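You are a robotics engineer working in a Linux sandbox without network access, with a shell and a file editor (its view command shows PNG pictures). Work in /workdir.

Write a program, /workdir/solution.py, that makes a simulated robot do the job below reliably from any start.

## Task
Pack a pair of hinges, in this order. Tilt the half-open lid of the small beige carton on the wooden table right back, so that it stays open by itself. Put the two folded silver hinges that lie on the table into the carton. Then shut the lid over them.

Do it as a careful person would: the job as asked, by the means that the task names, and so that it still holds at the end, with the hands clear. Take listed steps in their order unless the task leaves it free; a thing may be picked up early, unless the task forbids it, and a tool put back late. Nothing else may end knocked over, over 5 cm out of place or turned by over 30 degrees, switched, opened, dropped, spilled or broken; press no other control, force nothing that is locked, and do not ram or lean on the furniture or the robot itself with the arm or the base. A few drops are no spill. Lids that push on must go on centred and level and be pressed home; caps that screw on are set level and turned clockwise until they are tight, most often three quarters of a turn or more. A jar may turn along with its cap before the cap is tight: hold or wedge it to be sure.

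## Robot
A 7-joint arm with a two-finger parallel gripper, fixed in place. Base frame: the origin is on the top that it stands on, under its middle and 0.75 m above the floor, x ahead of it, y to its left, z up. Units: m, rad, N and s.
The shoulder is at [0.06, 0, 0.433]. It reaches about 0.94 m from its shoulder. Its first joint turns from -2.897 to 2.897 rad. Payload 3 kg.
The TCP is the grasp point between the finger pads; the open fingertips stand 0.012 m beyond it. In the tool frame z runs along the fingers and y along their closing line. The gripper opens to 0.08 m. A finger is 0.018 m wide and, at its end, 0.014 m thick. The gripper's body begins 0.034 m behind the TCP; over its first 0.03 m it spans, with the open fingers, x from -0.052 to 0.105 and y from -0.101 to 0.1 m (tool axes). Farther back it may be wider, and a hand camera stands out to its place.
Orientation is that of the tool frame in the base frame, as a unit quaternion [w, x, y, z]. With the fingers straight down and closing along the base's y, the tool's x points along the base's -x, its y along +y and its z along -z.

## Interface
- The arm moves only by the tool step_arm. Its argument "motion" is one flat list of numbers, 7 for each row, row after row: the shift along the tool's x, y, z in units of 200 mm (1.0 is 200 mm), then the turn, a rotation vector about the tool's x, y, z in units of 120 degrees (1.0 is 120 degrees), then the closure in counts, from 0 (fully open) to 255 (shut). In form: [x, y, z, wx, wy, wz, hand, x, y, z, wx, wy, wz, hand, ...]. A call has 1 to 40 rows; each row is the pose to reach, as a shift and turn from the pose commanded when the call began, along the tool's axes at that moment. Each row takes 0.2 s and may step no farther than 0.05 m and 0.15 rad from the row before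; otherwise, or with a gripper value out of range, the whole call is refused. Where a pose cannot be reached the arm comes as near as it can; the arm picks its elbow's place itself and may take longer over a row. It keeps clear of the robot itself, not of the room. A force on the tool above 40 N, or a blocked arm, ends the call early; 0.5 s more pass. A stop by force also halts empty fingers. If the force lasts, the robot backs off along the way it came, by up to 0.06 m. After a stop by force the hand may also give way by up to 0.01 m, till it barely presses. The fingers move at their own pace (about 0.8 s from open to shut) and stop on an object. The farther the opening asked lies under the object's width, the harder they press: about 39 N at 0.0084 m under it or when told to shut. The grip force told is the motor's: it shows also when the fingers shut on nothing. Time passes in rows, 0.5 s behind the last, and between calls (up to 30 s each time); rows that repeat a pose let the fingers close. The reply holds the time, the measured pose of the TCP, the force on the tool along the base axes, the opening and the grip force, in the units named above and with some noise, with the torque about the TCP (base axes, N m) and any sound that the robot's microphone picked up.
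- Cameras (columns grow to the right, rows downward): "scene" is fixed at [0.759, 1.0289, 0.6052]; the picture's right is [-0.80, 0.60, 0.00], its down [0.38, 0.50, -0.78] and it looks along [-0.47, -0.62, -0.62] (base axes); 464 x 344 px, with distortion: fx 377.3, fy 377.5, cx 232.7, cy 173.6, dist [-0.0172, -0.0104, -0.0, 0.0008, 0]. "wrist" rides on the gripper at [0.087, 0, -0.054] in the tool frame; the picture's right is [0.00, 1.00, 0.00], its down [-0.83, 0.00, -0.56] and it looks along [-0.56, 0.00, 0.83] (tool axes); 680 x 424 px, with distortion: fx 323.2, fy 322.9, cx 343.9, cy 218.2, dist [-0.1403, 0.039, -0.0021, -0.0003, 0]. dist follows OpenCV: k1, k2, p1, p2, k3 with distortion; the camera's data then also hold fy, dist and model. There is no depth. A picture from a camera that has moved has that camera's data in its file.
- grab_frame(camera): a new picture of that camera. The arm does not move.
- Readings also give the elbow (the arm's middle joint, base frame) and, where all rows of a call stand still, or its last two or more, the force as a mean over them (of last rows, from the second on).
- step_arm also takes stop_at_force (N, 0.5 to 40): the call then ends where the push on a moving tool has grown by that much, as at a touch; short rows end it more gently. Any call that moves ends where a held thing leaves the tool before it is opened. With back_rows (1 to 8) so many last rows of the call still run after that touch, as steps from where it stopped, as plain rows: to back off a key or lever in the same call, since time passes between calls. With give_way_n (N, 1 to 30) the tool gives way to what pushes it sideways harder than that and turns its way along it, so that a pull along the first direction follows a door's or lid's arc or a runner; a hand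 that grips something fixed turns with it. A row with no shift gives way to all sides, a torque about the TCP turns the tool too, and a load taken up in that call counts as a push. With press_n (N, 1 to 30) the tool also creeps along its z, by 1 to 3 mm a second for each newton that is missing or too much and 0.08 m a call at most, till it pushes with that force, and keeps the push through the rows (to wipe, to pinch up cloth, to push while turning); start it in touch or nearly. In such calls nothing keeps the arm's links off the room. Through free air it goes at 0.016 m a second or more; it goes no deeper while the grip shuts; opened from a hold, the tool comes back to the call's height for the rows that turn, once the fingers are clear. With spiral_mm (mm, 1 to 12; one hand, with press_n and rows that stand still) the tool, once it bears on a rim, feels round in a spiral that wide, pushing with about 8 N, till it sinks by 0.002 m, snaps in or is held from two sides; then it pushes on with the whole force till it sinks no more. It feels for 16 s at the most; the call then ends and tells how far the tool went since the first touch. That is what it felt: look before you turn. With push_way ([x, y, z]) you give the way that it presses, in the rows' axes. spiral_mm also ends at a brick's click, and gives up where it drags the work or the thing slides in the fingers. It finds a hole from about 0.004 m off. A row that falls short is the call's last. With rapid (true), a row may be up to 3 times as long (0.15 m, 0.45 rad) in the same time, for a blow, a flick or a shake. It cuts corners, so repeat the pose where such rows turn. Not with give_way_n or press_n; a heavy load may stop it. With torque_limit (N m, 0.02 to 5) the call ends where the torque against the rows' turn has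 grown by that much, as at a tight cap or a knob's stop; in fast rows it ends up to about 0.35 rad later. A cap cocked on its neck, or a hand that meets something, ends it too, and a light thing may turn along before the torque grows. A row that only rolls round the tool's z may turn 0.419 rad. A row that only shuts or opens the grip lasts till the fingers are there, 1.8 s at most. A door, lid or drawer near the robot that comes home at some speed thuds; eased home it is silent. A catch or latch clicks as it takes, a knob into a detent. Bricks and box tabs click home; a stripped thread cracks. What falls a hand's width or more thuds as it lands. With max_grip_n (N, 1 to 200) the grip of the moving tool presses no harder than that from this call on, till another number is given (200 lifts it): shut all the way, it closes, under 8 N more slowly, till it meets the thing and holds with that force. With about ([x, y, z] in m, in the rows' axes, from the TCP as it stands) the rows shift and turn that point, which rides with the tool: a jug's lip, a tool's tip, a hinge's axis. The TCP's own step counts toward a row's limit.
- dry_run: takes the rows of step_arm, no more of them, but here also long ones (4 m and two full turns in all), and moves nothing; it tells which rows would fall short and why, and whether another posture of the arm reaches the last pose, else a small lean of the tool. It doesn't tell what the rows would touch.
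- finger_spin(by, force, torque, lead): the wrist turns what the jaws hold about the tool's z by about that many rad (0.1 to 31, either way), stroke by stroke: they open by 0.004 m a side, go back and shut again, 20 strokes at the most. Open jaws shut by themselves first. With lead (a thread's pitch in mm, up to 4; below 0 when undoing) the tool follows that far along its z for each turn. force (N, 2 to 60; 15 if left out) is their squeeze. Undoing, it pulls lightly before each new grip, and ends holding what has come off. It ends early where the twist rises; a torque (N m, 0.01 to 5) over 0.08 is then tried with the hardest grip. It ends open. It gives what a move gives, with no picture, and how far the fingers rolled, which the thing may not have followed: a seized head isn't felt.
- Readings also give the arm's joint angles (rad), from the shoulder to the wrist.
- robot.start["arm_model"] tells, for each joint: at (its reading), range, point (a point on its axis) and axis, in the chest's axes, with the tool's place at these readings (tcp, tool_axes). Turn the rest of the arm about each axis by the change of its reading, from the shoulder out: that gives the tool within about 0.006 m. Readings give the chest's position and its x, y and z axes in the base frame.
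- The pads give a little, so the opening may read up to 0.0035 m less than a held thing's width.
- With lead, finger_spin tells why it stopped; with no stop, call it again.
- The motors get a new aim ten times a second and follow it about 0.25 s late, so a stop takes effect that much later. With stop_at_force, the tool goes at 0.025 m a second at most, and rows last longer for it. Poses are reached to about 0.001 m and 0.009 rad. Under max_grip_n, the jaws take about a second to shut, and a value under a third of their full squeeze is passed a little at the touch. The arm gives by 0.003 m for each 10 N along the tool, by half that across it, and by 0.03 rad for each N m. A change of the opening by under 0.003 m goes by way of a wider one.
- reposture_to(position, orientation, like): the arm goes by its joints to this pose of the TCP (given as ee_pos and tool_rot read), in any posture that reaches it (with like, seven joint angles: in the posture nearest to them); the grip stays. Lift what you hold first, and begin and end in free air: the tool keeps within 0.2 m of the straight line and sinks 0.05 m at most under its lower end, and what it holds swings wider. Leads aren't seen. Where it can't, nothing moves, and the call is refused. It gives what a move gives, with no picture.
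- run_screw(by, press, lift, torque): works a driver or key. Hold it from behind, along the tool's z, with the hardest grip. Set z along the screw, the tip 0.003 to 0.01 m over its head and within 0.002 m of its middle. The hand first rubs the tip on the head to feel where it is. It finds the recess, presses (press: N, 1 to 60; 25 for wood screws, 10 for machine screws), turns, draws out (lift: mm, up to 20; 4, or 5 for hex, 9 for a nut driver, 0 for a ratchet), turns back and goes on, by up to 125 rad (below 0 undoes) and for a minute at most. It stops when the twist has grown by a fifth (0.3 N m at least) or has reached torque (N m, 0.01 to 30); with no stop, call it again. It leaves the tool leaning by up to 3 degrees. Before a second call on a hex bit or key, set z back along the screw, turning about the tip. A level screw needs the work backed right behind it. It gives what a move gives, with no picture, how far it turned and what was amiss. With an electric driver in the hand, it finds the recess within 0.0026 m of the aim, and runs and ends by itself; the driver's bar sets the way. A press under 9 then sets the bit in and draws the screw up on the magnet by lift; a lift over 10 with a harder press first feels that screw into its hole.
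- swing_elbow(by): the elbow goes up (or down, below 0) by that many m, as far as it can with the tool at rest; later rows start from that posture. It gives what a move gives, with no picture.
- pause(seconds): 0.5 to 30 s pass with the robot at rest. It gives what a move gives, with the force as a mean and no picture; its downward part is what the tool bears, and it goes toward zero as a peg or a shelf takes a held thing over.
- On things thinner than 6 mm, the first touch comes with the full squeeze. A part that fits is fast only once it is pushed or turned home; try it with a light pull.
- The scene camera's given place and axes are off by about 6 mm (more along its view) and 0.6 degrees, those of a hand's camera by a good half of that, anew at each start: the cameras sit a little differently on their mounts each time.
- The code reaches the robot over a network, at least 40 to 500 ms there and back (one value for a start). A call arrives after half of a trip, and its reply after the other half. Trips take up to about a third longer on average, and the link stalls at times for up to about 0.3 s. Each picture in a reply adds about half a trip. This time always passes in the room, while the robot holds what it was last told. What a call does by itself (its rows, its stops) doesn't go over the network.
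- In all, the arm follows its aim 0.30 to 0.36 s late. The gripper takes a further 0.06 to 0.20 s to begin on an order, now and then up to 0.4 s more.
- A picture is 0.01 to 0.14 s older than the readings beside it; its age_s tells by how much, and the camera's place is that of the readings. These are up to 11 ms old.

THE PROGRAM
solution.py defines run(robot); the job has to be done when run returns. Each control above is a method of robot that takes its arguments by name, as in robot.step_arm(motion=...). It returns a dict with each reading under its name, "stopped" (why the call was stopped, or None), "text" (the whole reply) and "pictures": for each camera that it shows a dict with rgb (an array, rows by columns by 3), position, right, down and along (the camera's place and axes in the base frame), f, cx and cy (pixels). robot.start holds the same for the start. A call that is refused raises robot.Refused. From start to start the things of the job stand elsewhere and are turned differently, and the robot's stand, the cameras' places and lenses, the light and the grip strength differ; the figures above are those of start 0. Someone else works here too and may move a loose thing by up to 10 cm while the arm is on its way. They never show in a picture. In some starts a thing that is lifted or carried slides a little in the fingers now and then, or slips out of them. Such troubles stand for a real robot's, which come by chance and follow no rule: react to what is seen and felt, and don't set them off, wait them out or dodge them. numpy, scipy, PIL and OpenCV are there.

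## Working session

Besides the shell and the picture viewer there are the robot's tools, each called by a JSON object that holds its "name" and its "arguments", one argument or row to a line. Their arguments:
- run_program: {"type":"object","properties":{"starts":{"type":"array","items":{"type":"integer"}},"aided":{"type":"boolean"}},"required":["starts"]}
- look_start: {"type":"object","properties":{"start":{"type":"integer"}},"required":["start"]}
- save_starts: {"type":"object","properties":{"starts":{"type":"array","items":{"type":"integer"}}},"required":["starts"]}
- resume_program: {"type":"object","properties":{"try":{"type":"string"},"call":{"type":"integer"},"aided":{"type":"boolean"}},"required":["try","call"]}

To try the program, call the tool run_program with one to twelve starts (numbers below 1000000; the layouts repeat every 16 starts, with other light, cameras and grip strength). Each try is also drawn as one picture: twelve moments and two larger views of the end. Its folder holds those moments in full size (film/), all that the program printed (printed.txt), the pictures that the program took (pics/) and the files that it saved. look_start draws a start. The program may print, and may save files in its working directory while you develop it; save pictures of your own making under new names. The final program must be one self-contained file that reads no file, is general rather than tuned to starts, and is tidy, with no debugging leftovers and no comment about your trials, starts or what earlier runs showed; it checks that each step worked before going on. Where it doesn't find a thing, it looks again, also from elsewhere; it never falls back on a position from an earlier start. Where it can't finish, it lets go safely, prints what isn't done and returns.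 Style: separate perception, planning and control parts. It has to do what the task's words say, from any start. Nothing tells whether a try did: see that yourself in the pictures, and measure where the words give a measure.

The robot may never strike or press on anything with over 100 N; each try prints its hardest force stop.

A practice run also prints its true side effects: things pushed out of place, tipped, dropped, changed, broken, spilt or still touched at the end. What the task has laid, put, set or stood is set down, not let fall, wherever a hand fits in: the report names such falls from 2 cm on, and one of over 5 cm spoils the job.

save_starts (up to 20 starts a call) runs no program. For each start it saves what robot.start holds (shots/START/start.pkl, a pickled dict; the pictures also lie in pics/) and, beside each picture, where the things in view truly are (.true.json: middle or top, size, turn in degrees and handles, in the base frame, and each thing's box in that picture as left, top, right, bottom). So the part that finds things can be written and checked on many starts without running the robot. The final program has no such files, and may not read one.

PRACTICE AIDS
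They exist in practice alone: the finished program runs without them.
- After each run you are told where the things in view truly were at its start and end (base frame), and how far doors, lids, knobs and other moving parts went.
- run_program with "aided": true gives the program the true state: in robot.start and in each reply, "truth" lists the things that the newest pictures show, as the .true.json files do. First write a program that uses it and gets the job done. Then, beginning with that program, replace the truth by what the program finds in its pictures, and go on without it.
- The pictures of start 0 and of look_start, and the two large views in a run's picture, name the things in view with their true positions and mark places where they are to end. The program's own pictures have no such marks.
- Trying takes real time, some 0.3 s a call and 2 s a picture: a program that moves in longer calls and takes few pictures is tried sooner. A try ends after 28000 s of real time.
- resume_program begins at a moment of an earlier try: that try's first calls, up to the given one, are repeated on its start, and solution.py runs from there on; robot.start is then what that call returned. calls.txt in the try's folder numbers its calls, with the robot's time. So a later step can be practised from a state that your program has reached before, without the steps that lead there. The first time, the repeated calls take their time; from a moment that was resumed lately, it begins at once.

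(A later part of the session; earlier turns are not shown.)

```bash
cd /workdir && cat src/2_plan.py src/3_ctl.py
```

```text
# ======================================================================================
# Planning
# ======================================================================================

UPPER_ARM, FOREARM, FOREARM_KINK, WRIST_BACK, WRIST_SIDE = 0.3266, 0.3928, 0.2116, 0.207, 0.088
WRIST_SPAN, EASY_SPAN, WRIST_BEND = (0.225, 0.715), (0.26, 0.705), rad(30)
WRIST_TWIST = (rad(70), rad(380))
TRAVEL_HEIGHT, SURVEY_HEIGHT = 0.09, 0.46
PINCH_OPENING, PICK_OPENING, RELEASE_OPENING = 0.019, 0.036, 0.027
PINCH_RADIUS, PINCH_END = 0.023, rad(119)
CARRY_HEIGHT, CARRY_ROOM, WAITING_DISTANCE, TOW = 0.011, 0.006, 0.058, 0.025


def tool_axes(heading, lean=0.0):
    """Fingers down and the camera's side at this heading; a lean points the fingers that way."""
    ahead = level(heading)
    return np.column_stack([ahead, np.cross(-UP, ahead), -UP]) @ turn([0, lean, 0])


def tool_with(point, at, axes):
    """The pose with these axes that brings a point of the tool to a place."""
    return Pose(at - axes @ np.asarray(point), axes)


def azimuth(place):
    return bearing(place - SHOULDER)


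def swing_of(pose):
    """The rotation vector that takes fingers from straight down to this pose's lean."""
    axis = np.cross(-UP, pose.axes[:, 2])
    size = np.linalg.norm(axis)
    return axis if size < 1e-9 else axis / size * np.arctan2(size, -pose.axes[2, 2])


def twist_of(pose):
    """The hand's heading from the arm's own, counted round the way that the last joint can go."""
    heading = bearing(turn(-swing_of(pose)) @ pose.axes[:, 0])
    return (heading - azimuth(pose.place) - rad(45)) % (2 * np.pi) + rad(45)


def wrist_span(pose):
    """How far the wrist is from the shoulder."""
    x, y, z = pose.backed(WRIST_BACK).inner(SHOULDER)
    return float(np.hypot(np.hypot(x, y) - WRIST_SIDE, z))


def wrist_bend(pose):
    """By how much the fingers point farther outward than the forearm, with the elbow up."""
    along, wrist = pose.axes[:, 2], pose.backed(WRIST_BACK).place
    outward = level(azimuth(wrist))
    side = outward - (outward @ along) * along
    wrist = wrist - WRIST_SIDE * side / np.linalg.norm(side) - SHOULDER
    span = np.linalg.norm(wrist)
    dip = (np.arctan2(-wrist[2], wrist @ outward) + FOREARM_KINK
           + np.arccos(np.clip((FOREARM ** 2 + span ** 2 - UPPER_ARM ** 2) / (2 * FOREARM * span), -1, 1)))
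    forearm = np.cos(dip) * outward - np.sin(dip) * UP
    return float(np.sign(dip - np.arctan2(-along[2], along @ outward)) * np.arccos(np.clip(forearm @ along, -1, 1)))


def in_reach(pose):
    return (WRIST_SPAN[0] <= wrist_span(pose) <= WRIST_SPAN[1] and wrist_bend(pose) <= WRIST_BEND
            and WRIST_TWIST[0] <= twist_of(pose) <= WRIST_TWIST[1])


def within_reach(pose, spans=WRIST_SPAN):
    """The pose, drawn in or pushed out till the wrist's distance from the shoulder lies within the spans."""
    outward = level(azimuth(pose.place))
    for _ in range(150):
        span = wrist_span(pose)
        if span > spans[1]:
            pose = pose.shifted(-0.002 * outward)
        elif span < spans[0] or wrist_bend(pose) > WRIST_BEND:
            pose = pose.shifted(0.002 * outward)
        else:
            break
    return pose


def easy_joints(pose):
    """Joint angles near which the arm holds this pose with its elbow up."""
    return [azimuth(pose.place), 0.4, 0.0, 2.3, 0.0, 0.6, np.pi - twist_of(pose)]


def clearance(first, second):
    """The least distance between two groups of boxes; below zero they overlap."""
    least = 0.05
    for a in first:
        for b in second:
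            if b.distance(a.pose.place) - np.linalg.norm(a.half) < least:
                least = min(least, a.distance(b.outline()).min(), b.distance(a.outline()).min())
    return least


def hand_clearance(tool, opening, obstacles):
    """The hand's distance from the obstacles, and the palm's from the table."""
    palm = palm_boxes(tool)
    lowest = min(box.corners()[:, 2].min() for box in palm)
    return min(lowest - 0.01, clearance(palm + finger_boxes(tool, opening), obstacles))


def sweep(start, goal, pivot=(0, 0, 0), step=0.04):
    """Poses in which a point of the tool goes straight while the wrist turns the way that it can."""
    twists, swings = (twist_of(start), twist_of(goal)), (swing_of(start), swing_of(goal))
    first, last = start.outer(pivot), goal.outer(pivot)
    count = 2 + int(max(np.linalg.norm(last - first), 0.16 * abs(twists[1] - twists[0])) / step)
    for share in np.linspace(0, 1, count):
        twist = twists[0] + share * (twists[1] - twists[0])
        heading = azimuth(start.place + share * (goal.place - start.place)) + twist
        axes = turn(swings[0] + share * (swings[1] - swings[0])) @ tool_axes(heading)
        yield tool_with(pivot, first + share * (last - first), axes)


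def raised(pose, is_clear):
    """The lowest pose in reach above this one that passes a test."""
    poses = (within_reach(pose.shifted(lift * UP)) for lift in np.arange(0, 0.2, 0.003))
    return next(filter(is_clear, poses), pose.shifted(0.2 * UP))


def travel(start, goal, height=TRAVEL_HEIGHT):
    """Up, across and down, keeping off the stand. From a survey the way may lead over tall things."""
    height = max(height, start.place[2] if start.place[2] > SURVEY_HEIGHT - 0.05 else 0.0)
    ends = (pose.shifted(max(0.0, height - pose.place[2]) * UP) for pose in (start, goal))
    return [raised(within_reach(pose, EASY_SPAN), lambda pose: clearance(palm_boxes(pose), [STAND]) > 0.012)
            for pose in sweep(*ends)] + [goal]


def aimed_at(target, axes, distance):
    """The pose with these axes in which the hand's camera looks at the target from a distance."""
    sight = np.array([-np.sin(CAMERA_SLANT), 0, np.cos(CAMERA_SLANT)])
    return tool_with(CAMERA_PLACE + distance * sight, target, axes)


def view_pose(target, heading, distance, lean=0.0):
    """A pose that looks at the target. At the ends of the arm's reach the hand tips outward or inward,
    so that the target doesn't slip behind the fingers."""
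    outward, choices = azimuth(target), []
    twist = np.clip((heading - outward - rad(45)) % (2 * np.pi) + rad(45), rad(85), rad(365))
    for tip in rad([0, 5, -5, 10, -10, 15, -15, 20]):
        pose = aimed_at(target, turn(tip * level(outward - np.pi / 2)) @ tool_axes(outward + twist, lean), distance)
        reached = within_reach(pose.shifted(max(0.0, TRAVEL_HEIGHT - pose.place[2]) * UP), EASY_SPAN)
        choices.append((max(gap(pose.place, reached.place), 0.08 * distance), reached))
    return min(choices, key=lambda choice: choice[0])[1]


def survey_poses(target, twist):
    """Two poses above everything on the table that look at the target from different sides."""
    poses = [aimed_at(target, tool_axes(azimuth(target) + twist, lean), 0.56) for lean in rad([45, 15])]
    return [within_reach(pose.shifted((SURVEY_HEIGHT - pose.place[2]) * UP), EASY_SPAN) for pose in poses]


def handy_heading(place, axis):
    """Of the two headings along an axis, the one nearer to the middle of the wrist's range."""
    return min((axis, axis + np.pi), key=lambda h: abs(twist_of(Pose(place, tool_axes(h))) - rad(215)))


def lid_views(carton):
    """From before and behind one end: between them the outlines tell any angle of the lid."""
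    along, front = level(handy_heading(carton.place, carton.yaw)), carton.frame.axes[:, 1]
    target = carton.frame.outer([0, -0.005, 0.03])
    return [view_pose(target, bearing(along + side * front), 0.2) for side in (-1.5, 0.6)]


def hinge_views(hinge):
    """From along a hinge and from across it."""
    return [view_pose(hinge.place, handy_heading(hinge.place, hinge.yaw + aside), 0.28, rad(25))
            for aside in (0, np.pi / 2)]


def tip_toward(axes, way):
    """The corner, edge or face of the shut fingertips that lies farthest along a way."""
    tips = np.array([[x * FINGER_HALF_WIDTH, y * FINGER_THICKNESS, FINGER_TIP] for x in (-1, 1) for y in (-1, 1)])
    ahead = tips @ axes.T @ way
    return tips[ahead > ahead.max() - 0.0002].mean(0)


def first_in_reach(paths):
    for path in paths:
        if all(in_reach(pose) for pose in path):
            return path
    raise Trouble("it is out of the arm's reach")


def stances(place, axis):
    """(heading, lean) along an axis: upright first, then leaning outward for a longer reach."""
    heading = handy_heading(place, axis)
    for lean in rad([0, 10, 20, 30]):
        for way in (heading, heading + np.pi):
            yield way, lean * np.sign(np.cos(way - azimuth(place)))


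def pinch_arc(carton):
    """Fingers along the lid, with their pads on both its faces below the flap, swinging it about its
    fold for as far as the palm stays off the table."""
    def pinch(angle, heading, lean):
        lid = carton.lid_frame(angle)
        along, out = level(heading), -lid.axes[:, 1]
        return Pose(lid.outer([0, PINCH_RADIUS, 0]),
                    np.column_stack([along, np.cross(out, along), out]) @ turn([0, lean, 0]))

    angles = np.linspace(carton.lid, PINCH_END, 2 + int(abs(PINCH_END - carton.lid) / rad(3)))
    return first_in_reach([pinch(angle, *stance) for angle in angles] for stance in stances(carton.place, carton.yaw))


def past_flap(pinch, carton, distance):
    """A pose this far out along the lid from a pinch, with the lid and its flap midway between the fingers."""
    inward = pinch.axes[:, 1] * np.sign(pinch.axes[:, 1] @ carton.frame.axes[:, 1])
    out = np.cross(inward, carton.frame.axes[:, 0])
    shift = (FLAP_DEPTH - CARD / 2) / 2 * inward + distance * out * np.sign(out[2])
    return within_reach(pinch.shifted(shift))


def flap_press_arc(carton):
    """The shut fingertips ride on the flap's edge and take the lid down to its stop."""
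    edges = [carton.lid_frame(angle).outer([0, FLAP_RADIUS, -FLAP_DEPTH]) - 0.0005 * UP
             for angle in np.arange(carton.lid - rad(4), LID_STOP + rad(2), rad(3))]
    holds = (tool_axes(*stance) for stance in stances(carton.place, carton.yaw))
    return first_in_reach([tool_with(tip_toward(axes, -UP), edge, axes) for edge in edges] for axes in holds)


def closing_arc(fold, angle, length, thickness, overlap):
    """The shut fingers take a lid's or leaf's edge up from behind, then its outer face down.
    The fold's x is the axis and its y is where the edge ends up."""
    front, touches = fold.axes[:, 1], []
    for now in np.linspace(angle, 0, 2 + int(angle / rad(6))):
        swung = Pose(fold.place, fold.axes @ turn([now, 0, 0]))
        touch = (swung.outer([0, length, thickness]) - overlap * UP if now > np.pi / 2
                 else swung.outer([0, length - overlap, thickness]))
        touches.append(np.maximum(touch, [-np.inf, -np.inf, 0.002]))
    touches.insert(0, touches[0] - 0.008 * front + (0.008 * UP if angle < rad(60) else 0))
    across = handy_heading(fold.place, bearing(front))
    holds = (tool_axes(*stance) for stance in [(across, 0.0), *stances(fold.place, bearing(fold.axes[:, 0]))])
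    return first_in_reach([tool_with(tip_toward(axes, front - UP), touch, axes) for touch in touches] for axes in holds)


def shutting_arc(carton):
    return closing_arc(carton.lid_frame(0.0), carton.lid, LID_LENGTH, CARD / 2, 0.007)


def folding_arc(hinge):
    return closing_arc(hinge.knuckle_frame(), hinge.gape, LEAF_LENGTH, KNUCKLE, 0.005)


def squeeze_pose(hinge):
    """Fingers on the table on both sides of a hinge's middle."""
    holds = (tool_axes(*stance) for stance in stances(hinge.place, hinge.yaw))
    return first_in_reach([tool_with(tip_toward(axes, -UP), hinge.place + 0.0005 * UP, axes)] for axes in holds)[0]


def probe_pose(carton, height):
    """The shut fingers fit into the carton lengthwise; they lean so that the palm clears the lid."""
    back = -carton.frame.axes[:, 1]
    heading = handy_heading(carton.place, bearing(back))
    holds = (tool_axes(way, rad(10) * (level(way) @ back)) for way in (heading, heading + np.pi))
    middle = carton.place + 0.002 * back + (height + FINGER_HALF_WIDTH * np.sin(rad(10))) * UP
    return first_in_reach([tool_with([0, 0, FINGER_TIP], middle, axes)] for axes in holds)[0]


def rim_sweeps(carton):
    """The shut fingertips pass just over each end wall and the front wall, from outside to inside."""
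    pose, (along, front, _) = probe_pose(carton, CARTON_HEIGHT + 0.001), carton.frame.axes.T
    end, side = CARTON_HALF_LENGTH + FINGER_THICKNESS, CARTON_HALF_WIDTH + FINGER_HALF_WIDTH
    return [(pose.shifted((wall + 0.035) * way), pose.shifted((wall - 0.005) * way))
            for way, wall in ((front, side), (along, end), (-along, end))]


def pick_pose(hinge, heading, lean):
    """Grip a hinge across one end, with the rest of it pointing to the camera's side."""
    ahead = level(hinge.yaw) * np.sign(np.cos(heading - hinge.yaw))
    heel = hinge.place - (HINGE_HALF[0] - 0.001) * ahead
    return tool_with([-FINGER_HALF_WIDTH, 0, FINGER_TIP], heel, tool_axes(bearing(ahead), lean))


def hover_over(pose, height):
    return within_reach(pose.shifted(height * UP))


def pick_choices(hinge, obstacles, room=0.003):
    """(heading, lean) of the grips that the hand fits into and reaches, the best first."""
    choices = []
    if clearance(hinge.boxes(), obstacles) < 0.001:
        return choices
    for heading, lean in product((hinge.yaw, hinge.yaw + np.pi), rad([10, 5, 15, 0, 20, 25])):
        pose = pick_pose(hinge, heading, lean)
        if in_reach(pose):
            free = min(hand_clearance(p, PICK_OPENING, obstacles) for p in (pose, hover_over(pose, 0.025)))
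            if free > room:
                cost = abs(lean - rad(4)) - 40 * min(free, 0.012) + 20 * max(0, wrist_span(pose) - 0.70)
                choices.append((cost, heading, lean))
    return [choice[1:] for choice in sorted(choices)]


def drag_touches(hinge, obstacles):
    """Poses in which the shut fingertips press on a hinge, the most upright first."""
    touches = []
    for lean, along, heading in product(rad([0, 8, 12, 15, 18, 21, 25, 30]), (0, -0.014, 0.014, -0.026, 0.026),
                                        rad(np.arange(0, 360, 10))):
        axes = tool_axes(heading, lean)
        pose = tool_with(tip_toward(axes, -UP), hinge.frame.outer([along, 0, KNUCKLE]), axes)
        if len(touches) < 80 and in_reach(pose):
            room = min(hand_clearance(p, 0.0, obstacles) for p in (pose, pose.backed(0.02)))
            touches += [(lean + 10 * abs(along) - 30 * min(room, 0.008), pose)] if room > 0.003 else []
    return [pose for _, pose in sorted(touches, key=lambda touch: touch[0])]


def drag_path(hinge, obstacles, is_bare, room):
    """The poses of the shortest slide over bare table to where the hinge has room and can be gripped, or None."""
    def slide(distance, way, twist, share):
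        return Hinge(*(hinge.place + share * distance * level(way))[:2], hinge.yaw + share * twist)

    moves = sorted(product((0.025, 0.045, 0.07, 0.1, 0.13), rad(np.arange(0, 360, 20)), rad([0, -30, 30, -60, 60])),
                   key=lambda move: move[0] + 0.04 * abs(move[2]))
    touches = drag_touches(hinge, obstacles)
    least = min(0.004, clearance(Hinge(hinge.x, hinge.y, hinge.yaw).boxes(), obstacles)) - 0.001
    for move in moves:
        hinges = [slide(*move, share) for share in np.linspace(0, 1, 6)]
        if (clearance(hinges[-1].boxes(), obstacles) > room and is_bare(hinge_box(hinges[-1].frame).grown(0.008))
                and all(clearance(h.boxes(), obstacles) > least for h in hinges[1:-1])
                and pick_choices(hinges[-1], obstacles, room=0.007)):
            for touch in touches:
                path = [h.frame.carrying(hinge.frame.holding(touch)) for h in hinges]
                if all(map(in_reach, path)) and all(hand_clearance(pose, 0.0, obstacles) > 0.002 for pose in path[1:]):
                    return path
    return None


def towing_path(carton, hinge):
    """The shut fingers, just inside the carton, draw it by one wall a little away from a hinge."""
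    local, half = carton.frame.inner(hinge.place)[:2], np.array([CARTON_HALF_LENGTH, CARTON_HALF_WIDTH])
    axis = np.argmax(np.abs(local) - half)
    away = -carton.frame.axes[:, axis] * np.sign(local[axis])
    play = half[axis] - CARD - (FINGER_THICKNESS, FINGER_HALF_WIDTH)[axis]
    return [probe_pose(carton.shifted(distance * away), 0.018) for distance in (max(0.0, play - 0.008), play + TOW)]


def placing_pose(carton, held, heading, floor):
    """The fingers don't fit into the carton: they stay over its rim and slant the hinge's free end
    down to the floor, no more steeply than they must. Returns None where no slant will do."""
    ahead = level(carton.yaw) * np.sign(np.cos(heading - carton.yaw))
    toe, obstacles = held.outer([HINGE_HALF[0], 0, KNUCKLE]), carton.boxes()
    for lift, slant in product((0.0, 0.004, 0.008, 0.012), rad(np.arange(16, 38))):
        at = carton.place + (HINGE_HALF[0] - 0.001) * ahead + (floor + lift) * UP
        pose = tool_with(toe, at, tool_axes(bearing(ahead), -slant) @ held.axes.T)
        if in_reach(pose) and hand_clearance(pose, RELEASE_OPENING, obstacles) > 0.0015:
            return pose
    return None


def carried_over(pose, held, obstacles):
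    """The pose, raised just enough for the hand and its hinge to clear the table and the obstacles."""
    def is_clear(pose):
        hinge = hinge_box(pose.carrying(held))
        return (hinge.corners()[:, 2].min() > CARRY_HEIGHT and clearance([hinge], obstacles) > CARRY_ROOM
                and hand_clearance(pose, 2 * HINGE_HALF[1], obstacles) > CARRY_ROOM)

    return raised(pose, is_clear)


def lined_up(carton, held, placing, x, y):
    """Upright fingers, turned as for placing, with the hinge on the table at a place in the carton's frame."""
    return tool_with(held.place, carton.frame.outer([x, y, KNUCKLE]), tool_axes(bearing(placing.axes[:, 0])))


def carry_path(start, carton, held, placing, obstacles):
    """Round the carton to its front, low over the table: a hinge that falls far springs open."""
    x, y, _ = carton.frame.inner(start.outer(held.place))
    side = np.copysign(0.11, x)
    if y > 0.04:
        corners = [(np.clip(x, -0.07, 0.07), 0.075)]
    else:
        corners = [(side, 0.075)] if abs(x) > 0.11 else [(side, y), (side, 0.075)]
    stops = [start] + [lined_up(carton, held, placing, *corner) for corner in corners + [(0, WAITING_DISTANCE)]]
    poses = [carried_over(pose, held, obstacles) for leg in pairwise(stops) for pose in sweep(*leg, held.place, 0.02)]
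    heights = [max(pose.place[2] for pose in poses[max(0, k - 1):k + 2]) for k in range(len(poses))]
    return [hover_over(pose, height - pose.place[2]) for pose, height in zip(poses, heights)]


def hop_path(start, carton, held, placing):
    """Up, with a halt that keeps the corner sharp, and across the front wall to the mouth."""
    over = carried_over(lined_up(carton, held, placing, 0, 0), held, carton.boxes())
    corner = start.shifted(max(0.0, over.place[2] - start.place[2]) * UP)
    return [corner, corner, over]


def best_placing(carton, held, floor, hand, bent_outward):
    """The placing pose that turns the wrist least from where the hand is, or None."""
    def cost(pose):
        return (abs(twist_of(pose) - twist_of(hand)) + 100 * max(0, wrist_span(pose) - 0.70)
                + 10 * (bent_outward and wrist_bend(pose) < 0))

    poses = [placing_pose(carton, held, carton.yaw + flip, floor) for flip in (0, np.pi)]
    return min((pose for pose in poses if pose is not None), key=cost, default=None)


# ======================================================================================
# Control
# ======================================================================================

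SKIM, GIVE = 0.0005, 0.0003


class Interrupted(Exception):
    """A move that ended before its last pose."""


class FellShort(Interrupted):
    """A move whose poses the joints could not follow."""


class Arm:
    """Moves the hand through poses given in the base frame."""

    def __init__(self, robot):
        self.robot = robot
        self.closure = 0.0
        self._note(robot.start)
        self.aim = self.pose

    def _note(self, reading):
        self.reading = reading
        w, x, y, z = reading["tool_rot"]
        self.pose = Pose(np.array(reading["ee_pos"], float), Rotation.from_quat([x, y, z, w]).as_matrix())

    @property
    def opening(self):
        return float(self.reading["gripper_width"])

    def _rows(self, poses):
        return [float(value) for pose in poses for value in (
            *self.aim.inner(pose.place) / 0.2, *turn_between(self.aim.axes, pose.axes) / rad(120), self.closure)]

    def _steps(self, poses, step):
        steps, last = [], self.aim
        for pose in poses:
            shift, rotation = pose.place - last.place, turn_between(last.axes, pose.axes)
            count = 1 + int(max(np.linalg.norm(shift) / step, np.linalg.norm(rotation) / 0.14))
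            steps += [Pose(last.place + shift * k / count, last.axes @ turn(rotation * k / count))
                      for k in range(1, count + 1)]
            last = pose
        return steps

    def move(self, poses, step=0.04, rest=1, bearing_down=False, **options):
        """Go through the poses. In free air the next move starts from the measured pose, which takes
        out the servo's error; while bearing down on something it starts from the commanded one."""
        steps = self._steps(poses, step)
        steps += steps[-1:] * rest
        while steps:
            turned = np.array([np.linalg.norm(turn_between(self.aim.axes, p.axes)) for p in steps[:40]])
            count = int(np.argmax(turned > 2.8)) or len(turned)
            part, steps = steps[:count], steps[count:]
            self._note(self.robot.step_arm(motion=self._rows(part), **options))
            self.aim = part[-1]
            astray = (np.linalg.norm(self.pose.place - self.aim.place) > 0.008
                      or np.linalg.norm(turn_between(self.pose.axes, self.aim.axes)) > 0.04)
            if (reason := self.reading["stopped"]) or astray:
                self.aim = self.pose
                raise Interrupted(reason) if reason else FellShort("the arm fell short")
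        if not bearing_down:
            self.aim = self.pose

    def go(self, pose, height=TRAVEL_HEIGHT):
        self.move(travel(self.pose, pose, height))

    @property
    def wrist_flipped(self):
        """With its fifth joint wound this far, the wrist can hardly bend inward."""
        return abs(self.reading["joint angles"][4]) > 2.0

    def unwind(self):
        """The arm's rolling joints can wind up against each other: set them straight, high over the table."""
        angles = self.reading["joint angles"]
        if abs(angles[2]) < 1.2 and abs(angles[4]) < 2.5:
            return
        high = hover_over(self.pose, max(0.0, 0.18 - self.pose.place[2]))
        for _ in range(4):
            with suppress(FellShort):
                self.move([high] if self.pose.place[2] < 0.15 else [])
        x, y, z, w = Rotation.from_matrix(high.axes).as_quat().tolist()
        with suppress(self.robot.Refused):
            self._note(self.robot.reposture_to(position=high.place.tolist(), orientation=[w, x, y, z],
                                               like=easy_joints(high)))
            self.aim = self.pose

    def settle(self, pose, tolerance=0.0007):
        """Take out what is left between the hand and a pose in free air."""
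        for _ in range(2):
            if np.linalg.norm(self.pose.place - pose.place) > tolerance:
                self.move([pose], step=0.005)

    def touch_down(self, pose, force, guarded=0.006):
        """Come down to a pose, the last of the way slowly and only until the hand meets something.
        Returns the height that was left."""
        if self.pose.place[2] > pose.place[2] + guarded + 0.002:
            self.move([pose.shifted(guarded * UP)], step=0.012)
            self.settle(pose.shifted(guarded * UP))
        with suppress(Interrupted):
            self.move([pose], step=0.003, bearing_down=True, stop_at_force=force)
        return self.pose.place[2] - pose.place[2]

    def skim_table(self):
        """Bring the fingertips just clear of the table: on it they jam as they shut, and any higher
        they miss a thin thing's lower edge. Returns whether they are there."""
        for _ in range(10):
            height = min(box.corners()[:, 2].min() for box in finger_boxes(self.pose, self.opening))
            push = (self.reading.get("mean force") or self.reading["contact_force"])[2]
            if height < SKIM + 0.00035 and push < 0.6:
                return True
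            self.aim = self.pose
            self.move([self.pose.shifted(0.7 * (SKIM - height + GIVE * push) * UP)], rest=2)
        return False

    def press_along(self, poses, force, step=0.005):
        """Bear down with a steady force, and keep it through the poses."""
        down = [float(value) for value in -UP @ self.aim.axes]
        self.move(poses[:1] * 5 + poses, step, bearing_down=True, press_n=force, push_way=down)

    def set_fingers(self, opening):
        """The opening for the moves to come."""
        self.closure = float(np.clip(255 * (1 - opening / MAX_OPENING), 0, 255))

    def grip(self, opening, force=200, rest=3):
        """Move the fingers alone."""
        self.set_fingers(opening)
        self.move([self.aim], rest=rest, bearing_down=True, max_grip_n=force)

    def picture(self, camera):
        return self.robot.grab_frame(camera=camera)["pictures"][camera]
```

```bash
cd /workdir && cat src/4_job.py; cat dev/lib.py dev/spy.py dev/build.sh
```

```text
# ======================================================================================
# The job
# ======================================================================================

LID_OPEN, LID_SHUT = rad(141), rad(4)
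LID_WIDTH, HELD_WIDTH = (0.0002, 0.003), (0.017, 0.025)
HINGE_SQUEEZE = 14
WORKPLACE_RADIUS = 0.45


class Job:
    """Each step looks, acts and is tried again until a new look shows that it is done."""

    def __init__(self, robot):
        self.arm = Arm(robot)
        self.mount = None
        self.carton = None
        self.hinges = []
        self.packed = 0
        self.stack = CARD
        self.fall = None
        self.picked_at = None
        self.misses = 0
        self.towed = False
        self.done = []

    def run(self):
        self.repeat(self.find_carton, 4, "the carton was not found")
        self.repeat(self.open_lid, 8, "the lid is not tilted right back")
        self.done.append("open the lid")
        self.repeat(self.pack_hinge, 24, "a hinge could not be put into the carton")
        self.done.append("put both hinges in")
        self.repeat(self.shut_lid, 5, "the lid is not shut")
        self.done.append("shut the lid")

    def repeat(self, step, tries, failure):
        for _ in range(tries):
            try:
                if step():
                    return
            except Interrupted as reason:
                print(f"Trying again: {reason}")
                self.let_go()
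        raise Trouble(failure)

    def let_go(self):
        """Put a held hinge back, free the fingers and rise."""
        arm, place, self.picked_at = self.arm, self.picked_at, None
        with suppress(Interrupted):
            if place is not None and self.holds_hinge():
                arm.go(hover_over(place, 0.04))
                arm.touch_down(place, 5, guarded=0.035)
            elif place is not None:
                self.note_fall(arm.pose.outer([0.03, 0, 0]), bearing(arm.pose.axes[:, 0]))
        with suppress(Interrupted):
            if arm.opening > 0.002:
                arm.grip(min(arm.opening + 0.012, MAX_OPENING))
            arm.move([hover_over(arm.pose, max(0.02, TRAVEL_HEIGHT - arm.pose.place[2]))], step=0.015, max_grip_n=200)

    # Looking

    def look(self, pose=None, height=TRAVEL_HEIGHT):
        if pose is not None:
            with suppress(FellShort):
                self.arm.unwind()
                self.arm.go(pose, height)
        view = View(self.arm.picture("wrist"))
        if self.mount is not None:
            view.correct(self.mount)
        return view.without(finger_shades(self.arm.pose, self.arm.opening))

    def search_places(self, near):
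        """Where to look: the given place, what the scene camera hints at, then all round its middle."""
        if near is not None:
            yield near
        scene = View(self.arm.picture("scene"))
        middle = scene.on_table(scene.middle[None])[0]
        hinges = [hinge.place for hinge in hinges_in(scene, least=0.78)]
        hinges = [place for place in hinges if gap(place, middle) < WORKPLACE_RADIUS][:2]
        cartons = [np.array([x, y, 0.0]) for x, y, _ in carton_spots(scene) if gap((x, y), middle) < WORKPLACE_RADIUS]
        focus = np.mean(hinges, 0) if hinges and near is None else middle
        places = [focus] + hinges + sorted(cartons, key=lambda place: gap(place, focus))[:2]
        places += [middle + 0.25 * level(azimuth(middle) + quarter * np.pi / 2) for quarter in range(4)]
        for count, place in enumerate(places):
            if 0.15 < gap(place, SHOULDER) < 0.95 and all(gap(place, other) > 0.08 for other in places[:count]):
                yield place

    def surveys(self, near=None):
        """Pairs of views that look down on one place after another."""
        for place in self.search_places(near):
            twist = rad(90 if twist_of(self.arm.pose) < np.pi else 270)
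            with suppress(Interrupted):
                yield [self.look(pose, SURVEY_HEIGHT) for pose in survey_poses(place, twist)]

    def loose_hinges(self, views, carton):
        hinges = hinges_on_table(views, self.fall)
        return [hinge for hinge in hinges if carton.body_box().distance(hinge.frame.place) > 0][:2 - self.packed]

    def find_carton(self):
        """Find the carton from above and measure it from three sides. The first time, these views
        also tell how the camera sits on the hand."""
        for high_views in self.surveys(self.carton and self.carton.place):
            if carton := carton_on_table(high_views):
                break
        else:
            return False
        if self.picked_at is None:
            self.hinges = self.loose_hinges(high_views, carton)
        twists = sorted(rad([90, 180, 270]), key=lambda twist: abs(twist - twist_of(self.arm.pose)))
        views = [self.look(view_pose(carton.place + 0.02 * UP, azimuth(carton.place) + twist, distance, lean))
                 for twist, distance, lean in zip(twists, (0.24, 0.2, 0.2), (0.0, 0.2, 0.1))]
        if self.mount is None:
            self.mount = mount_error(high_views + views, carton.place)
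            for view in views:
                view.correct(self.mount)
        self.carton, agreement = fit_carton(views, [carton] + carton_guesses(carton.x, carton.y, carton.yaw))
        return agreement > 0.75

    def update_carton(self, *views, lid_known=True):
        """Measure the carton anew, seeking it if it is gone. Returns whether it is where it was."""
        last, carton = self.carton, carton_in(views, self.carton, lid_known)
        if carton is None:
            self.repeat(self.find_carton, 3, "the carton was lost from sight")
        else:
            self.carton = carton
        if self.carton.lid > LID_OPEN:
            self.carton = replace(self.carton, lid=LID_STOP)
        return carton is not None and gap(carton.place, last.place) < 0.008 and np.cos(carton.yaw - last.yaw) > 0.99

    def measure_lid(self):
        """The lid's angle, from views that are aimed at the carton."""
        for _ in range(3):
            if self.update_carton(*map(self.look, lid_views(self.carton)), lid_known=False):
                break
        return self.carton.lid

    # The lid

    def open_lid(self):
        self.arm.set_fingers(PINCH_OPENING)
        angle = self.measure_lid()
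        if angle < rad(48):
            raise Trouble("the lid is too low for the fingers to take it")
        if angle < rad(108):
            self.swing_lid()
        elif angle < LID_OPEN:
            self.press_lid()
        return angle >= LID_OPEN

    def swing_lid(self):
        """The empty carton is lighter than its fold is stiff, so the pinched lid is also pressed down
        to keep the carton standing."""
        arm = self.arm
        if not self.update_carton(self.look(past_flap(pinch_arc(self.carton)[0], self.carton, 0.043)), lid_known=False):
            return
        arc = pinch_arc(self.carton)
        try:
            arm.move([past_flap(arc[0], self.carton, 0.027)], step=0.01)
            arm.settle(past_flap(arc[0], self.carton, 0.027))
            arm.move([past_flap(arc[0], self.carton, 0.003), arc[0]], step=0.005, stop_at_force=5)
            arm.settle(arc[0])
            arm.grip(0.0, force=15, rest=5)
            if LID_WIDTH[0] < arm.opening < LID_WIDTH[1]:
                arm.press_along(arc, 4)
        finally:
            self.leave_lid()

    def leave_lid(self):
        """Open as wide as the front wall allows, so that the flap can't catch behind a pad."""
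        arm = self.arm
        upright = arm.pose.axes[:, 2] @ self.carton.frame.axes[:, 1] > -0.1
        arm.grip(0.044 if upright else PINCH_OPENING)
        arm.move([past_flap(arm.pose, self.carton, distance) for distance in (0.002, 0.045)], step=0.01)

    def press_lid(self):
        arc = flap_press_arc(self.carton)
        self.arm.set_fingers(0.0)
        self.arm.go(hover_over(arc[0], 0.012))
        self.arm.move(arc, step=0.004)

    def shut_lid(self):
        arm = self.arm
        arm.set_fingers(0.0)
        if self.measure_lid() < LID_SHUT:
            return True
        if self.update_carton(self.look(hover_over(shutting_arc(self.carton)[0], 0.06))):
            arc = shutting_arc(self.carton)
            arm.move([hover_over(arc[0], 0.02), arc[0]], step=0.012)
            arm.settle(arc[0])
            arm.move(arc[1:-1], step=0.005, bearing_down=True, stop_at_force=12)
            arm.touch_down(arc[-1].shifted(-0.002 * UP), 4)
        return False

    # The hinges

    def obstacles(self, hinges):
        return [STAND, self.carton.overhang()] + [box for thing in (self.carton, *hinges) for box in thing.boxes()]

    def holds_hinge(self):
        return HELD_WIDTH[0] < self.arm.opening < HELD_WIDTH[1] and self.arm.closure > 250

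    def note_fall(self, place, yaw):
        """A hinge came down where it shouldn't: it is sought next, about there."""
        self.fall = place
        self.hinges.insert(0, Hinge(place[0], place[1], yaw))

    def pack_hinge(self):
        """One step toward having the next hinge in the carton. Returns True when both are in."""
        if not self.hinges and self.packed >= 2:
            return True
        if not self.hinges and not self.find_hinges():
            return self.feel_both()
        hinge = self.sight_hinge()
        if hinge is None:
            return False
        if not hinge.folded:
            self.fold(hinge)
        elif choices := pick_choices(hinge, self.obstacles(self.hinges[1:])):
            markings = self.pick(*choices[self.misses // 2 % len(choices)])
            self.misses = 0 if markings else self.misses + 1
            if markings:
                self.lay_in(markings)
        else:
            self.drag(hinge)
        return False

    def find_hinges(self):
        for views in self.surveys(self.carton.place):
            self.carton = carton_in(views, self.carton, lid_known=True) or self.carton
            self.hinges = self.loose_hinges(views, self.carton)
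            if self.hinges:
                return True
        return False

    def sight_hinge(self):
        """Bring the next hinge and the carton up to date from nearby. Returns None if it is gone."""
        last, others = self.hinges[0], self.hinges[1:]
        self.arm.set_fingers(PICK_OPENING)
        for view in map(self.look, hinge_views(last)):
            self.carton = carton_in([view], self.carton, lid_known=True) or self.carton
            seen = [hinge for hinge in hinges_in(view, self.fall)
                    if gap(hinge.place, last.place) < 0.16 and self.carton.body_box().distance(hinge.frame.place) > 0
                    and all(gap(hinge.place, other.place) > 0.02 for other in others)]
            if seen:
                break
        hinge = min(seen, key=lambda hinge: gap(hinge.place, last.place), default=None)
        fallen = self.fall is not None and gap(last.place, self.fall) < FALL_REACH
        if hinge and fallen:
            hinge = self.inspect(hinge)
        self.hinges = [hinge] + others if hinge else others
        if fallen and not hinge:
            self.feel_in_carton()
        return hinge

    def inspect(self, hinge):
        """A fall may have spread the leaves: measure the hinge from three sides."""
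        heading = handy_heading(hinge.place, hinge.yaw)
        views = [self.look(view_pose(hinge.place, heading + aside, 0.18)) for aside in rad([-55, 55, 0])]
        hinge, agreement = fit_fallen_hinge(views, hinge)
        return hinge if agreement > 0.6 else None

    def look_in_carton(self, heading=None):
        heading = handy_heading(self.carton.place, self.carton.yaw) if heading is None else heading
        view = self.look(view_pose(self.carton.place + 0.01 * UP, heading, 0.18, rad(15)))
        self.update_carton(view)
        return view

    def feel_in_carton(self):
        """Feel whether a lost hinge fell into the carton, and push it in if it is propped on the rim."""
        if steel_on(self.look_in_carton(), self.carton)[0] < 2e-4:
            return
        height = self.fill_height()
        if height > self.stack + 2 * KNUCKLE + 0.004:
            for outside, inside in rim_sweeps(self.carton):
                self.arm.go(hover_over(outside, 0.03))
                with suppress(Interrupted):
                    self.arm.move([outside, inside], step=0.005, stop_at_force=3)
            self.look_in_carton()
            height = self.fill_height()
        if height > CARTON_HEIGHT:
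            raise Trouble("a hinge is stuck on the carton's rim")
        if height > self.stack + 0.0025 or not self.packed:
            self.packed, self.stack = self.packed + 1, height

    def feel_both(self):
        """No hinge is left on the table, but one may have dropped into the carton unseen."""
        self.stack = CARD
        self.look_in_carton()
        if self.fill_height() < CARD + 3 * KNUCKLE:
            raise Trouble("a hinge was not found")
        return True

    def fill_height(self):
        """How high the carton is filled; the touch also presses spread leaves down."""
        pose = probe_pose(self.carton, self.stack + 0.001)
        self.arm.set_fingers(0.0)
        self.arm.go(hover_over(pose, 0.05))
        left = self.arm.touch_down(pose, 8, guarded=0.042 - self.stack)
        self.arm.move([hover_over(pose, 0.05)], step=0.01)
        return self.stack + 0.001 + left

    def fold(self, hinge):
        arm = self.arm
        if hinge.roof or hinge.gape > rad(160):
            pose = squeeze_pose(hinge)
            arm.set_fingers(0.055)
            arm.go(hover_over(pose, 0.04))
            arm.touch_down(pose, 5, guarded=0.03)
            arm.grip(0.0, force=8, rest=8)
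            arm.grip(0.045)
            arm.move([pose.shifted(0.012 * UP), pose.shifted(0.012 * UP + 0.025 * pose.axes[:, 1])], step=0.005)
        else:
            arc = folding_arc(hinge)
            arm.set_fingers(0.0)
            arm.go(hover_over(arc[0], 0.035))
            arm.touch_down(arc[0], 5, guarded=0.02)
            arm.move(arc[1:-1], step=0.004, bearing_down=True)
            arm.touch_down(arc[-1], 4)

    def drag(self, hinge):
        """Slide a hinge that the fingers can't take to where they can."""
        view = self.look(view_pose(hinge.place, azimuth(hinge.place) + rad(270), 0.33, rad(30)))
        room = 0.005 if hinge.folded else 0.04
        path = drag_path(hinge, self.obstacles(self.hinges[1:]), bare_table(view, hinge), room)
        if path is None:
            return self.make_room(hinge)
        self.arm.set_fingers(0.0)
        self.arm.go(within_reach(path[0].backed(0.04)))
        self.arm.move([path[0].backed(0.008)], step=0.01)
        if abs(self.arm.touch_down(path[0].shifted(-0.001 * UP), 3, guarded=0.01)) < 0.004:
            self.arm.press_along(path, 4, step=0.0025)
            end = path[-1].carrying(path[0].holding(hinge.frame))
            self.hinges[0] = Hinge(*end.place[:2], bearing(end.axes[:, 0]))
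        self.arm.move([within_reach(self.arm.pose.backed(0.03))], step=0.01)

    def make_room(self, hinge):
        """The last resort, taken once: shift the carton where it is in the hand's way."""
        if self.towed or gap(hinge.place, self.carton.place) > 0.16:
            raise Trouble("a hinge lies where the fingers can't get at it")
        self.look_in_carton()
        start, end = towing_path(self.carton, hinge)
        self.arm.set_fingers(0.0)
        self.arm.go(hover_over(start, 0.03))
        if self.arm.touch_down(start, 4, guarded=0.02) < 0.003:
            self.towed, self.carton = True, self.carton.shifted(0.7 * (end.place - start.place))
            self.arm.move([end], step=0.004, stop_at_force=6)
        self.arm.move([hover_over(self.arm.pose, 0.04)], step=0.01)

    def pick(self, heading, lean):
        """Grip the next hinge. Returns its markings, or None if it isn't in the fingers."""
        arm, last = self.arm, self.hinges[0]
        arm.set_fingers(PICK_OPENING)
        hinge, agreement = fit_hinge([self.look(hover_over(pick_pose(last, heading, lean), 0.05))], last)
        if agreement < 0.8 or gap(hinge.place, last.place) > 0.008:
            return None
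        pose = pick_pose(hinge, heading, lean)
        arm.move([hover_over(pose, 0.025)], step=0.015)
        if arm.touch_down(hover_over(pose, SKIM), 6, guarded=0.008) > 0.0025 or not arm.skim_table():
            return None
        arm.grip(0.0, force=HINGE_SQUEEZE, rest=5)
        view = self.look()
        hinge, agreement = fit_hinge([view], hinge)
        if agreement < 0.8 or not self.holds_hinge():
            self.let_go()
            return None
        self.hinges.pop(0)
        self.picked_at = pose
        along = hinge.yaw if np.cos(hinge.yaw - heading) > 0 else hinge.yaw + np.pi
        return Markings(view, arm.pose, arm.pose.holding(Pose(hinge.frame.place, tool_axes(along))))

    def check_carry(self, markings):
        """Measure the carried hinge and the carton. Returns the hinge's pose in the tool's frame."""
        view = self.look()
        if not self.holds_hinge():
            raise Interrupted("the hinge left the fingers")
        held, _ = markings.follow(view, self.arm.pose)
        self.update_carton(view.without([hinge_box(self.arm.pose.carrying(held)).grown(0.002)]))
        return held

    def lay_in(self, markings):
        arm, held = self.arm, markings.held
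        floor = min(self.stack, 0.012) + 0.001
        pose = best_placing(self.carton, held, floor, arm.pose, arm.wrist_flipped)
        for _ in range(5):
            if pose is None:
                break
            arm.move(carry_path(arm.pose, self.carton, held, pose, self.obstacles(self.hinges)))
            held = self.check_carry(markings)
            pose = best_placing(self.carton, held, floor, arm.pose, arm.wrist_flipped)
            if pose is None:
                break
            if gap(arm.pose.place, lined_up(self.carton, held, pose, 0, WAITING_DISTANCE).place) > 0.015:
                continue
            arm.move(hop_path(arm.pose, self.carton, held, pose), step=0.02)
            if arm.touch_down(pose, 4, guarded=0.06) < 0.007:
                toe = arm.pose.carrying(self.check_carry(markings)).outer([HINGE_HALF[0], 0, 0])
                if np.all(np.abs(self.carton.frame.inner(toe)) < [0.047, 0.0055, 0.022]):
                    return self.release(pose)
            arm.move([hover_over(arm.pose, 0.04)], step=0.012)
        raise Interrupted("the hinge could not be brought into the carton")

    def release(self, pose):
        """Let the hinge's heel down and see that all of it lies inside."""
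        self.arm.grip(RELEASE_OPENING)
        self.picked_at, self.packed = None, self.packed + 1
        self.arm.move([hover_over(pose, 0.04)], step=0.015)
        view = self.look_in_carton(bearing(pose.axes[:, 0]))
        others = [box.grown(0.004) for hinge in self.hinges for box in hinge.boxes()]
        inside, outside = steel_on(view.without(others), self.carton)
        beside = [hinge for hinge in hinges_in(view, self.carton.place)
                  if 0 < self.carton.body_box().distance(hinge.frame.place) < 0.08
                  and all(gap(hinge.place, other.place) > 0.02 for other in self.hinges)]
        if inside > 4e-4 and outside < 6e-5 and not beside:
            self.stack += 2 * KNUCKLE
        else:
            self.packed -= 1
            self.note_fall((beside[0] if beside else self.carton).place, self.carton.yaw)


def run(robot):
    job = Job(robot)
    try:
        job.run()
    except (Trouble, robot.Refused) as reason:
        print(f"Stopped: {reason}.")
    with suppress(Interrupted, robot.Refused):
        job.let_go()
        job.arm.move([hover_over(job.arm.pose, 0.08)])
    left = [step for step in ("open the lid", "put both hinges in", "shut the lid") if step not in job.done]
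    print("Not done: " + ", ".join(left) + "." if left else "Both hinges are in the carton and its lid is shut.")
import pickle,time,glob,sys
exec(''.join(open(f'/workdir/src/{f}').read() for f in ('0_head.py','1_perception.py','2_plan.py','3_ctl.py')))
def things(d,name): return [t for t in d['truth'] if t['name']==name]
def tool_of(r):
    w,x,y,z=r['tool_rot']; return Pose(np.array(r['ee_pos'],float),Rotation.from_quat([x,y,z,w]).as_matrix())
def view_of(d,mount=None):
    v=View(d['pic'])
    if mount is not None: v.correct(mount)
    return v.without(finger_shades(tool_of(d['reading']),d['reading']['gripper_width']))
def true_carton(d):
    c=[t for t in things(d,'hinge carton') if 'top' in t]; l=things(d,'carton lid')
    if c and l: return Carton(c[0]['top'][0],c[0]['top'][1],rad(c[0]['yaw'])+np.pi,rad(l[0]['now']))
def wrap(a,p=2*np.pi): return (a+p/2)%p-p/2
def rgb_of(v): return np.clip(np.exp(v.colour)-8,0,255).astype(np.uint8)
def draw(im,v,boxes,col=(0,255,0)):
    for b in boxes:
        for a,c in v.project(b.corners())[EDGES]: cv2.line(im,tuple(np.round(a*16).astype(int)),tuple(np.round(c*16).astype(int)),col,1,cv2.LINE_AA,4)
def sheet(ims,nc,sc,out='/workdir/dev/m.png'):
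    h=max(i.shape[0] for i in ims); w=max(i.shape[1] for i in ims)
    ims=[cv2.resize(cv2.copyMakeBorder(i,0,h-i.shape[0],0,w-i.shape[1],0),None,fx=sc,fy=sc,interpolation=cv2.INTER_AREA) for i in ims]
    while len(ims)%nc: ims.append(ims[0]*0)
    cv2.imwrite(out,np.vstack([np.hstack(ims[i:i+nc]) for i in range(0,len(ims),nc)])[...,::-1])
RUNS=['006_start3']+['007_start%d'%s for s in (4,5,7,8,9,15)]
def load(r): return pickle.load(open(f'/workdir/runs/{r}/log.pkl','rb'))
np.set_printoptions(suppress=True,precision=2,linewidth=200)
def true_hinge(d,near):
    if not things(d,'butt hinge'): return None
    b=min(things(d,'butt hinge'),key=lambda t:gap(t['centre'],near)); ls=[l for l in things(d,'hinge leaf') if gap(l['centre'],b['centre'])<0.03]
    if not ls or ls[0]['now']>178: return Hinge(*b['centre'][:2],rad(b['yaw']+90))
    l=ls[0]; g=rad(180-l['now']); ax=np.array(l['axis']); piv=np.array(l['pivot']); roof=piv[2]>0.007
    low=min([b['centre'],l['centre']],key=lambda c:c[2]); yaw=bearing(ax)
    if np.cross(UP,ax)@(np.array(low)-piv)<0: yaw+=np.pi
    h=Hinge(0,0,yaw,g,roof); k=h.knuckle_frame().place
    return replace(h,x=piv[0]-k[0],y=piv[1]-k[1])
def calls(run):
    """picture records of a spy run: dict(n,pic,reading,truth)"""
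    L=pickle.load(open(f'/workdir/runs/{run}/calls.pkl','rb')); out={}; last=None
    for n,(k,kw,d) in enumerate(L):
        if 'ee_pos' in d: last=d
        if k=='grab_frame': out[n]=dict(n=n,pic=d['pictures'][kw['camera']],reading=last,truth=d.get('truth',[]),cam=kw['camera'])
    return L,out
def mount_of(run):
    import re
    m=re.search(r'mount_error \[(.*)\]',open(f'/workdir/runs/{run}/notes.txt').read()); return np.array(m.group(1).split(),float)/1000
def crop(im,v,pt,h=110):
    c=v.project(np.array(pt)).astype(int); im=cv2.copyMakeBorder(im,h,h,h,h,0); c=np.clip(c,0,[im.shape[1]-2*h,im.shape[0]-2*h]); return im[c[1]:c[1]+2*h,c[0]:c[0]+2*h].copy()
def listing(run,a,b):
    L,_=calls(run)
    for n,(k,kw,d) in enumerate(L):
        if a<=n<=b:
            if k=='step_arm':
                T=tool_of(d); print(n,'t%.1f'%d['time'],len(kw['motion'])//7,'rows',{x:(np.round(y,2).tolist()) for x,y in kw.items() if x!='motion'},'cl %.0f'%kw['motion'][-1],np.round(T.place*1000,1),'z',np.round(T.axes[:,2],2),'F',d['contact_force'],'w',d['gripper_width'],d['gripper_force'],(d['stopped'] or '')[:40])
            else: print(n,k,kw)


import pickle as _pickle, time as _time, builtins as _b
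_LOG=[]
def _note(*a): _b.print(*a,file=open('notes.txt','a'))
def _fmt(x):
    if isinstance(x,Carton): return 'C(%.4f,%.4f,%.1f,lid %.1f)'%(x.x,x.y,np.degrees(x.yaw)%360,np.degrees(x.lid))
    if isinstance(x,Hinge): return 'H(%.4f,%.4f,%.1f%s)'%(x.x,x.y,np.degrees(x.yaw)%180,(' gape %.0f roof %d'%(np.degrees(x.gape),x.roof)) if x.gape or x.roof else '')
    if isinstance(x,Pose): return 'P(%.4f,%.4f,%.4f p%.0f)'%(*x.place,np.degrees(np.arcsin(x.axes[2,0])))
    if isinstance(x,(tuple,list)): return '['+' '.join(_fmt(y) for y in x[:6])+']'
    if isinstance(x,(float,np.floating)): return '%.3g'%x
    if isinstance(x,np.ndarray): return str(np.round(x*1000,1))
    return str(x) if x is None or isinstance(x,(bool,int,np.bool_)) else type(x).__name__
class _Spy:
    def __init__(s,r): s.r=r; s.start=r.start; s.Refused=r.Refused; s.last=r.start; s.n=0; _LOG.append(('start',{},r.start))
    def __getattr__(s,k):
        def f(**kw):
            d=getattr(s.r,k)(**kw); s.last=d if 'time' in d else s.last; s.n+=1; _LOG.append((k,kw,d))
            if k=='reposture_to' or 'out of reach' in d['text']: _note('      ! call',s.n,k,d['joint angles'],[l[:150] for l in d['text'].split('\n') if 'out of reach' in l])
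            if d.get('stopped'): _note('      ! call',s.n,d['stopped'][:70],d['contact_force'])
            for l in d['text'].split('\n'):
                if 'sound' in l or 'thud' in l: _note('      ! call',s.n,l[:100])
            if k=='grab_frame' and 'truth' in d and kw['camera']=='wrist':
                T=d['truth']; _note('      truth',s.n,[(t['top'][:2],t['yaw']%360-180) for t in T if t['name']=='hinge carton' and 'top' in t],[t['now'] for t in T if t['name']=='carton lid'],[(t['centre'],(t['yaw']+90)%180,t['tilt']) for t in T if t['name']=='butt hinge'],[t['now'] for t in T if t['name']=='hinge leaf' and t['now']<178] or '')
            return d
        return f
_S=[None]
def _trace(owner,name,pre=False):
    g=getattr(owner,name) if owner else globals()[name]
    def f(*a,**k):
        if pre: _note('%s  (call %d, t=%.0f)'%(name,_S[0].n,_S[0].last['time']))
        r=g(*a,**k)
        if not pre: _note('   ',name,_fmt(r))
        return r
    setattr(owner,name,f) if owner else globals().__setitem__(name,f)
for _n in ('find_carton','swing_lid','press_lid','shut_lid','sight_hinge','fold','drag','make_room','pick','lay_in','release','let_go','feel_in_carton','find_hinges'): _trace(Job,_n,True)
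for _n in ('hinges_on_table','carton_on_table','mount_error','carton_in','steel_on','pick_choices'): _trace(None,_n) if _n!='pick_choices' else None
_trace(Job,'inspect'); _trace(Markings,'follow'); _trace(Arm,'touch_down'); _trace(Arm,'skim_table')
_run=run
def run(robot):
    _S[0]=_Spy(robot)
    try: _run(_S[0])
    finally: _pickle.dump(_LOG,open('calls.pkl','wb'))
#!/bin/sh
cd /workdir; cat src/0_head.py src/1_perception.py src/2_plan.py src/3_ctl.py src/4_job.py $@ > solution.py; python -m pyflakes solution.py 2>/dev/null; python -c "import ast;ast.parse(open('solution.py').read())"
```

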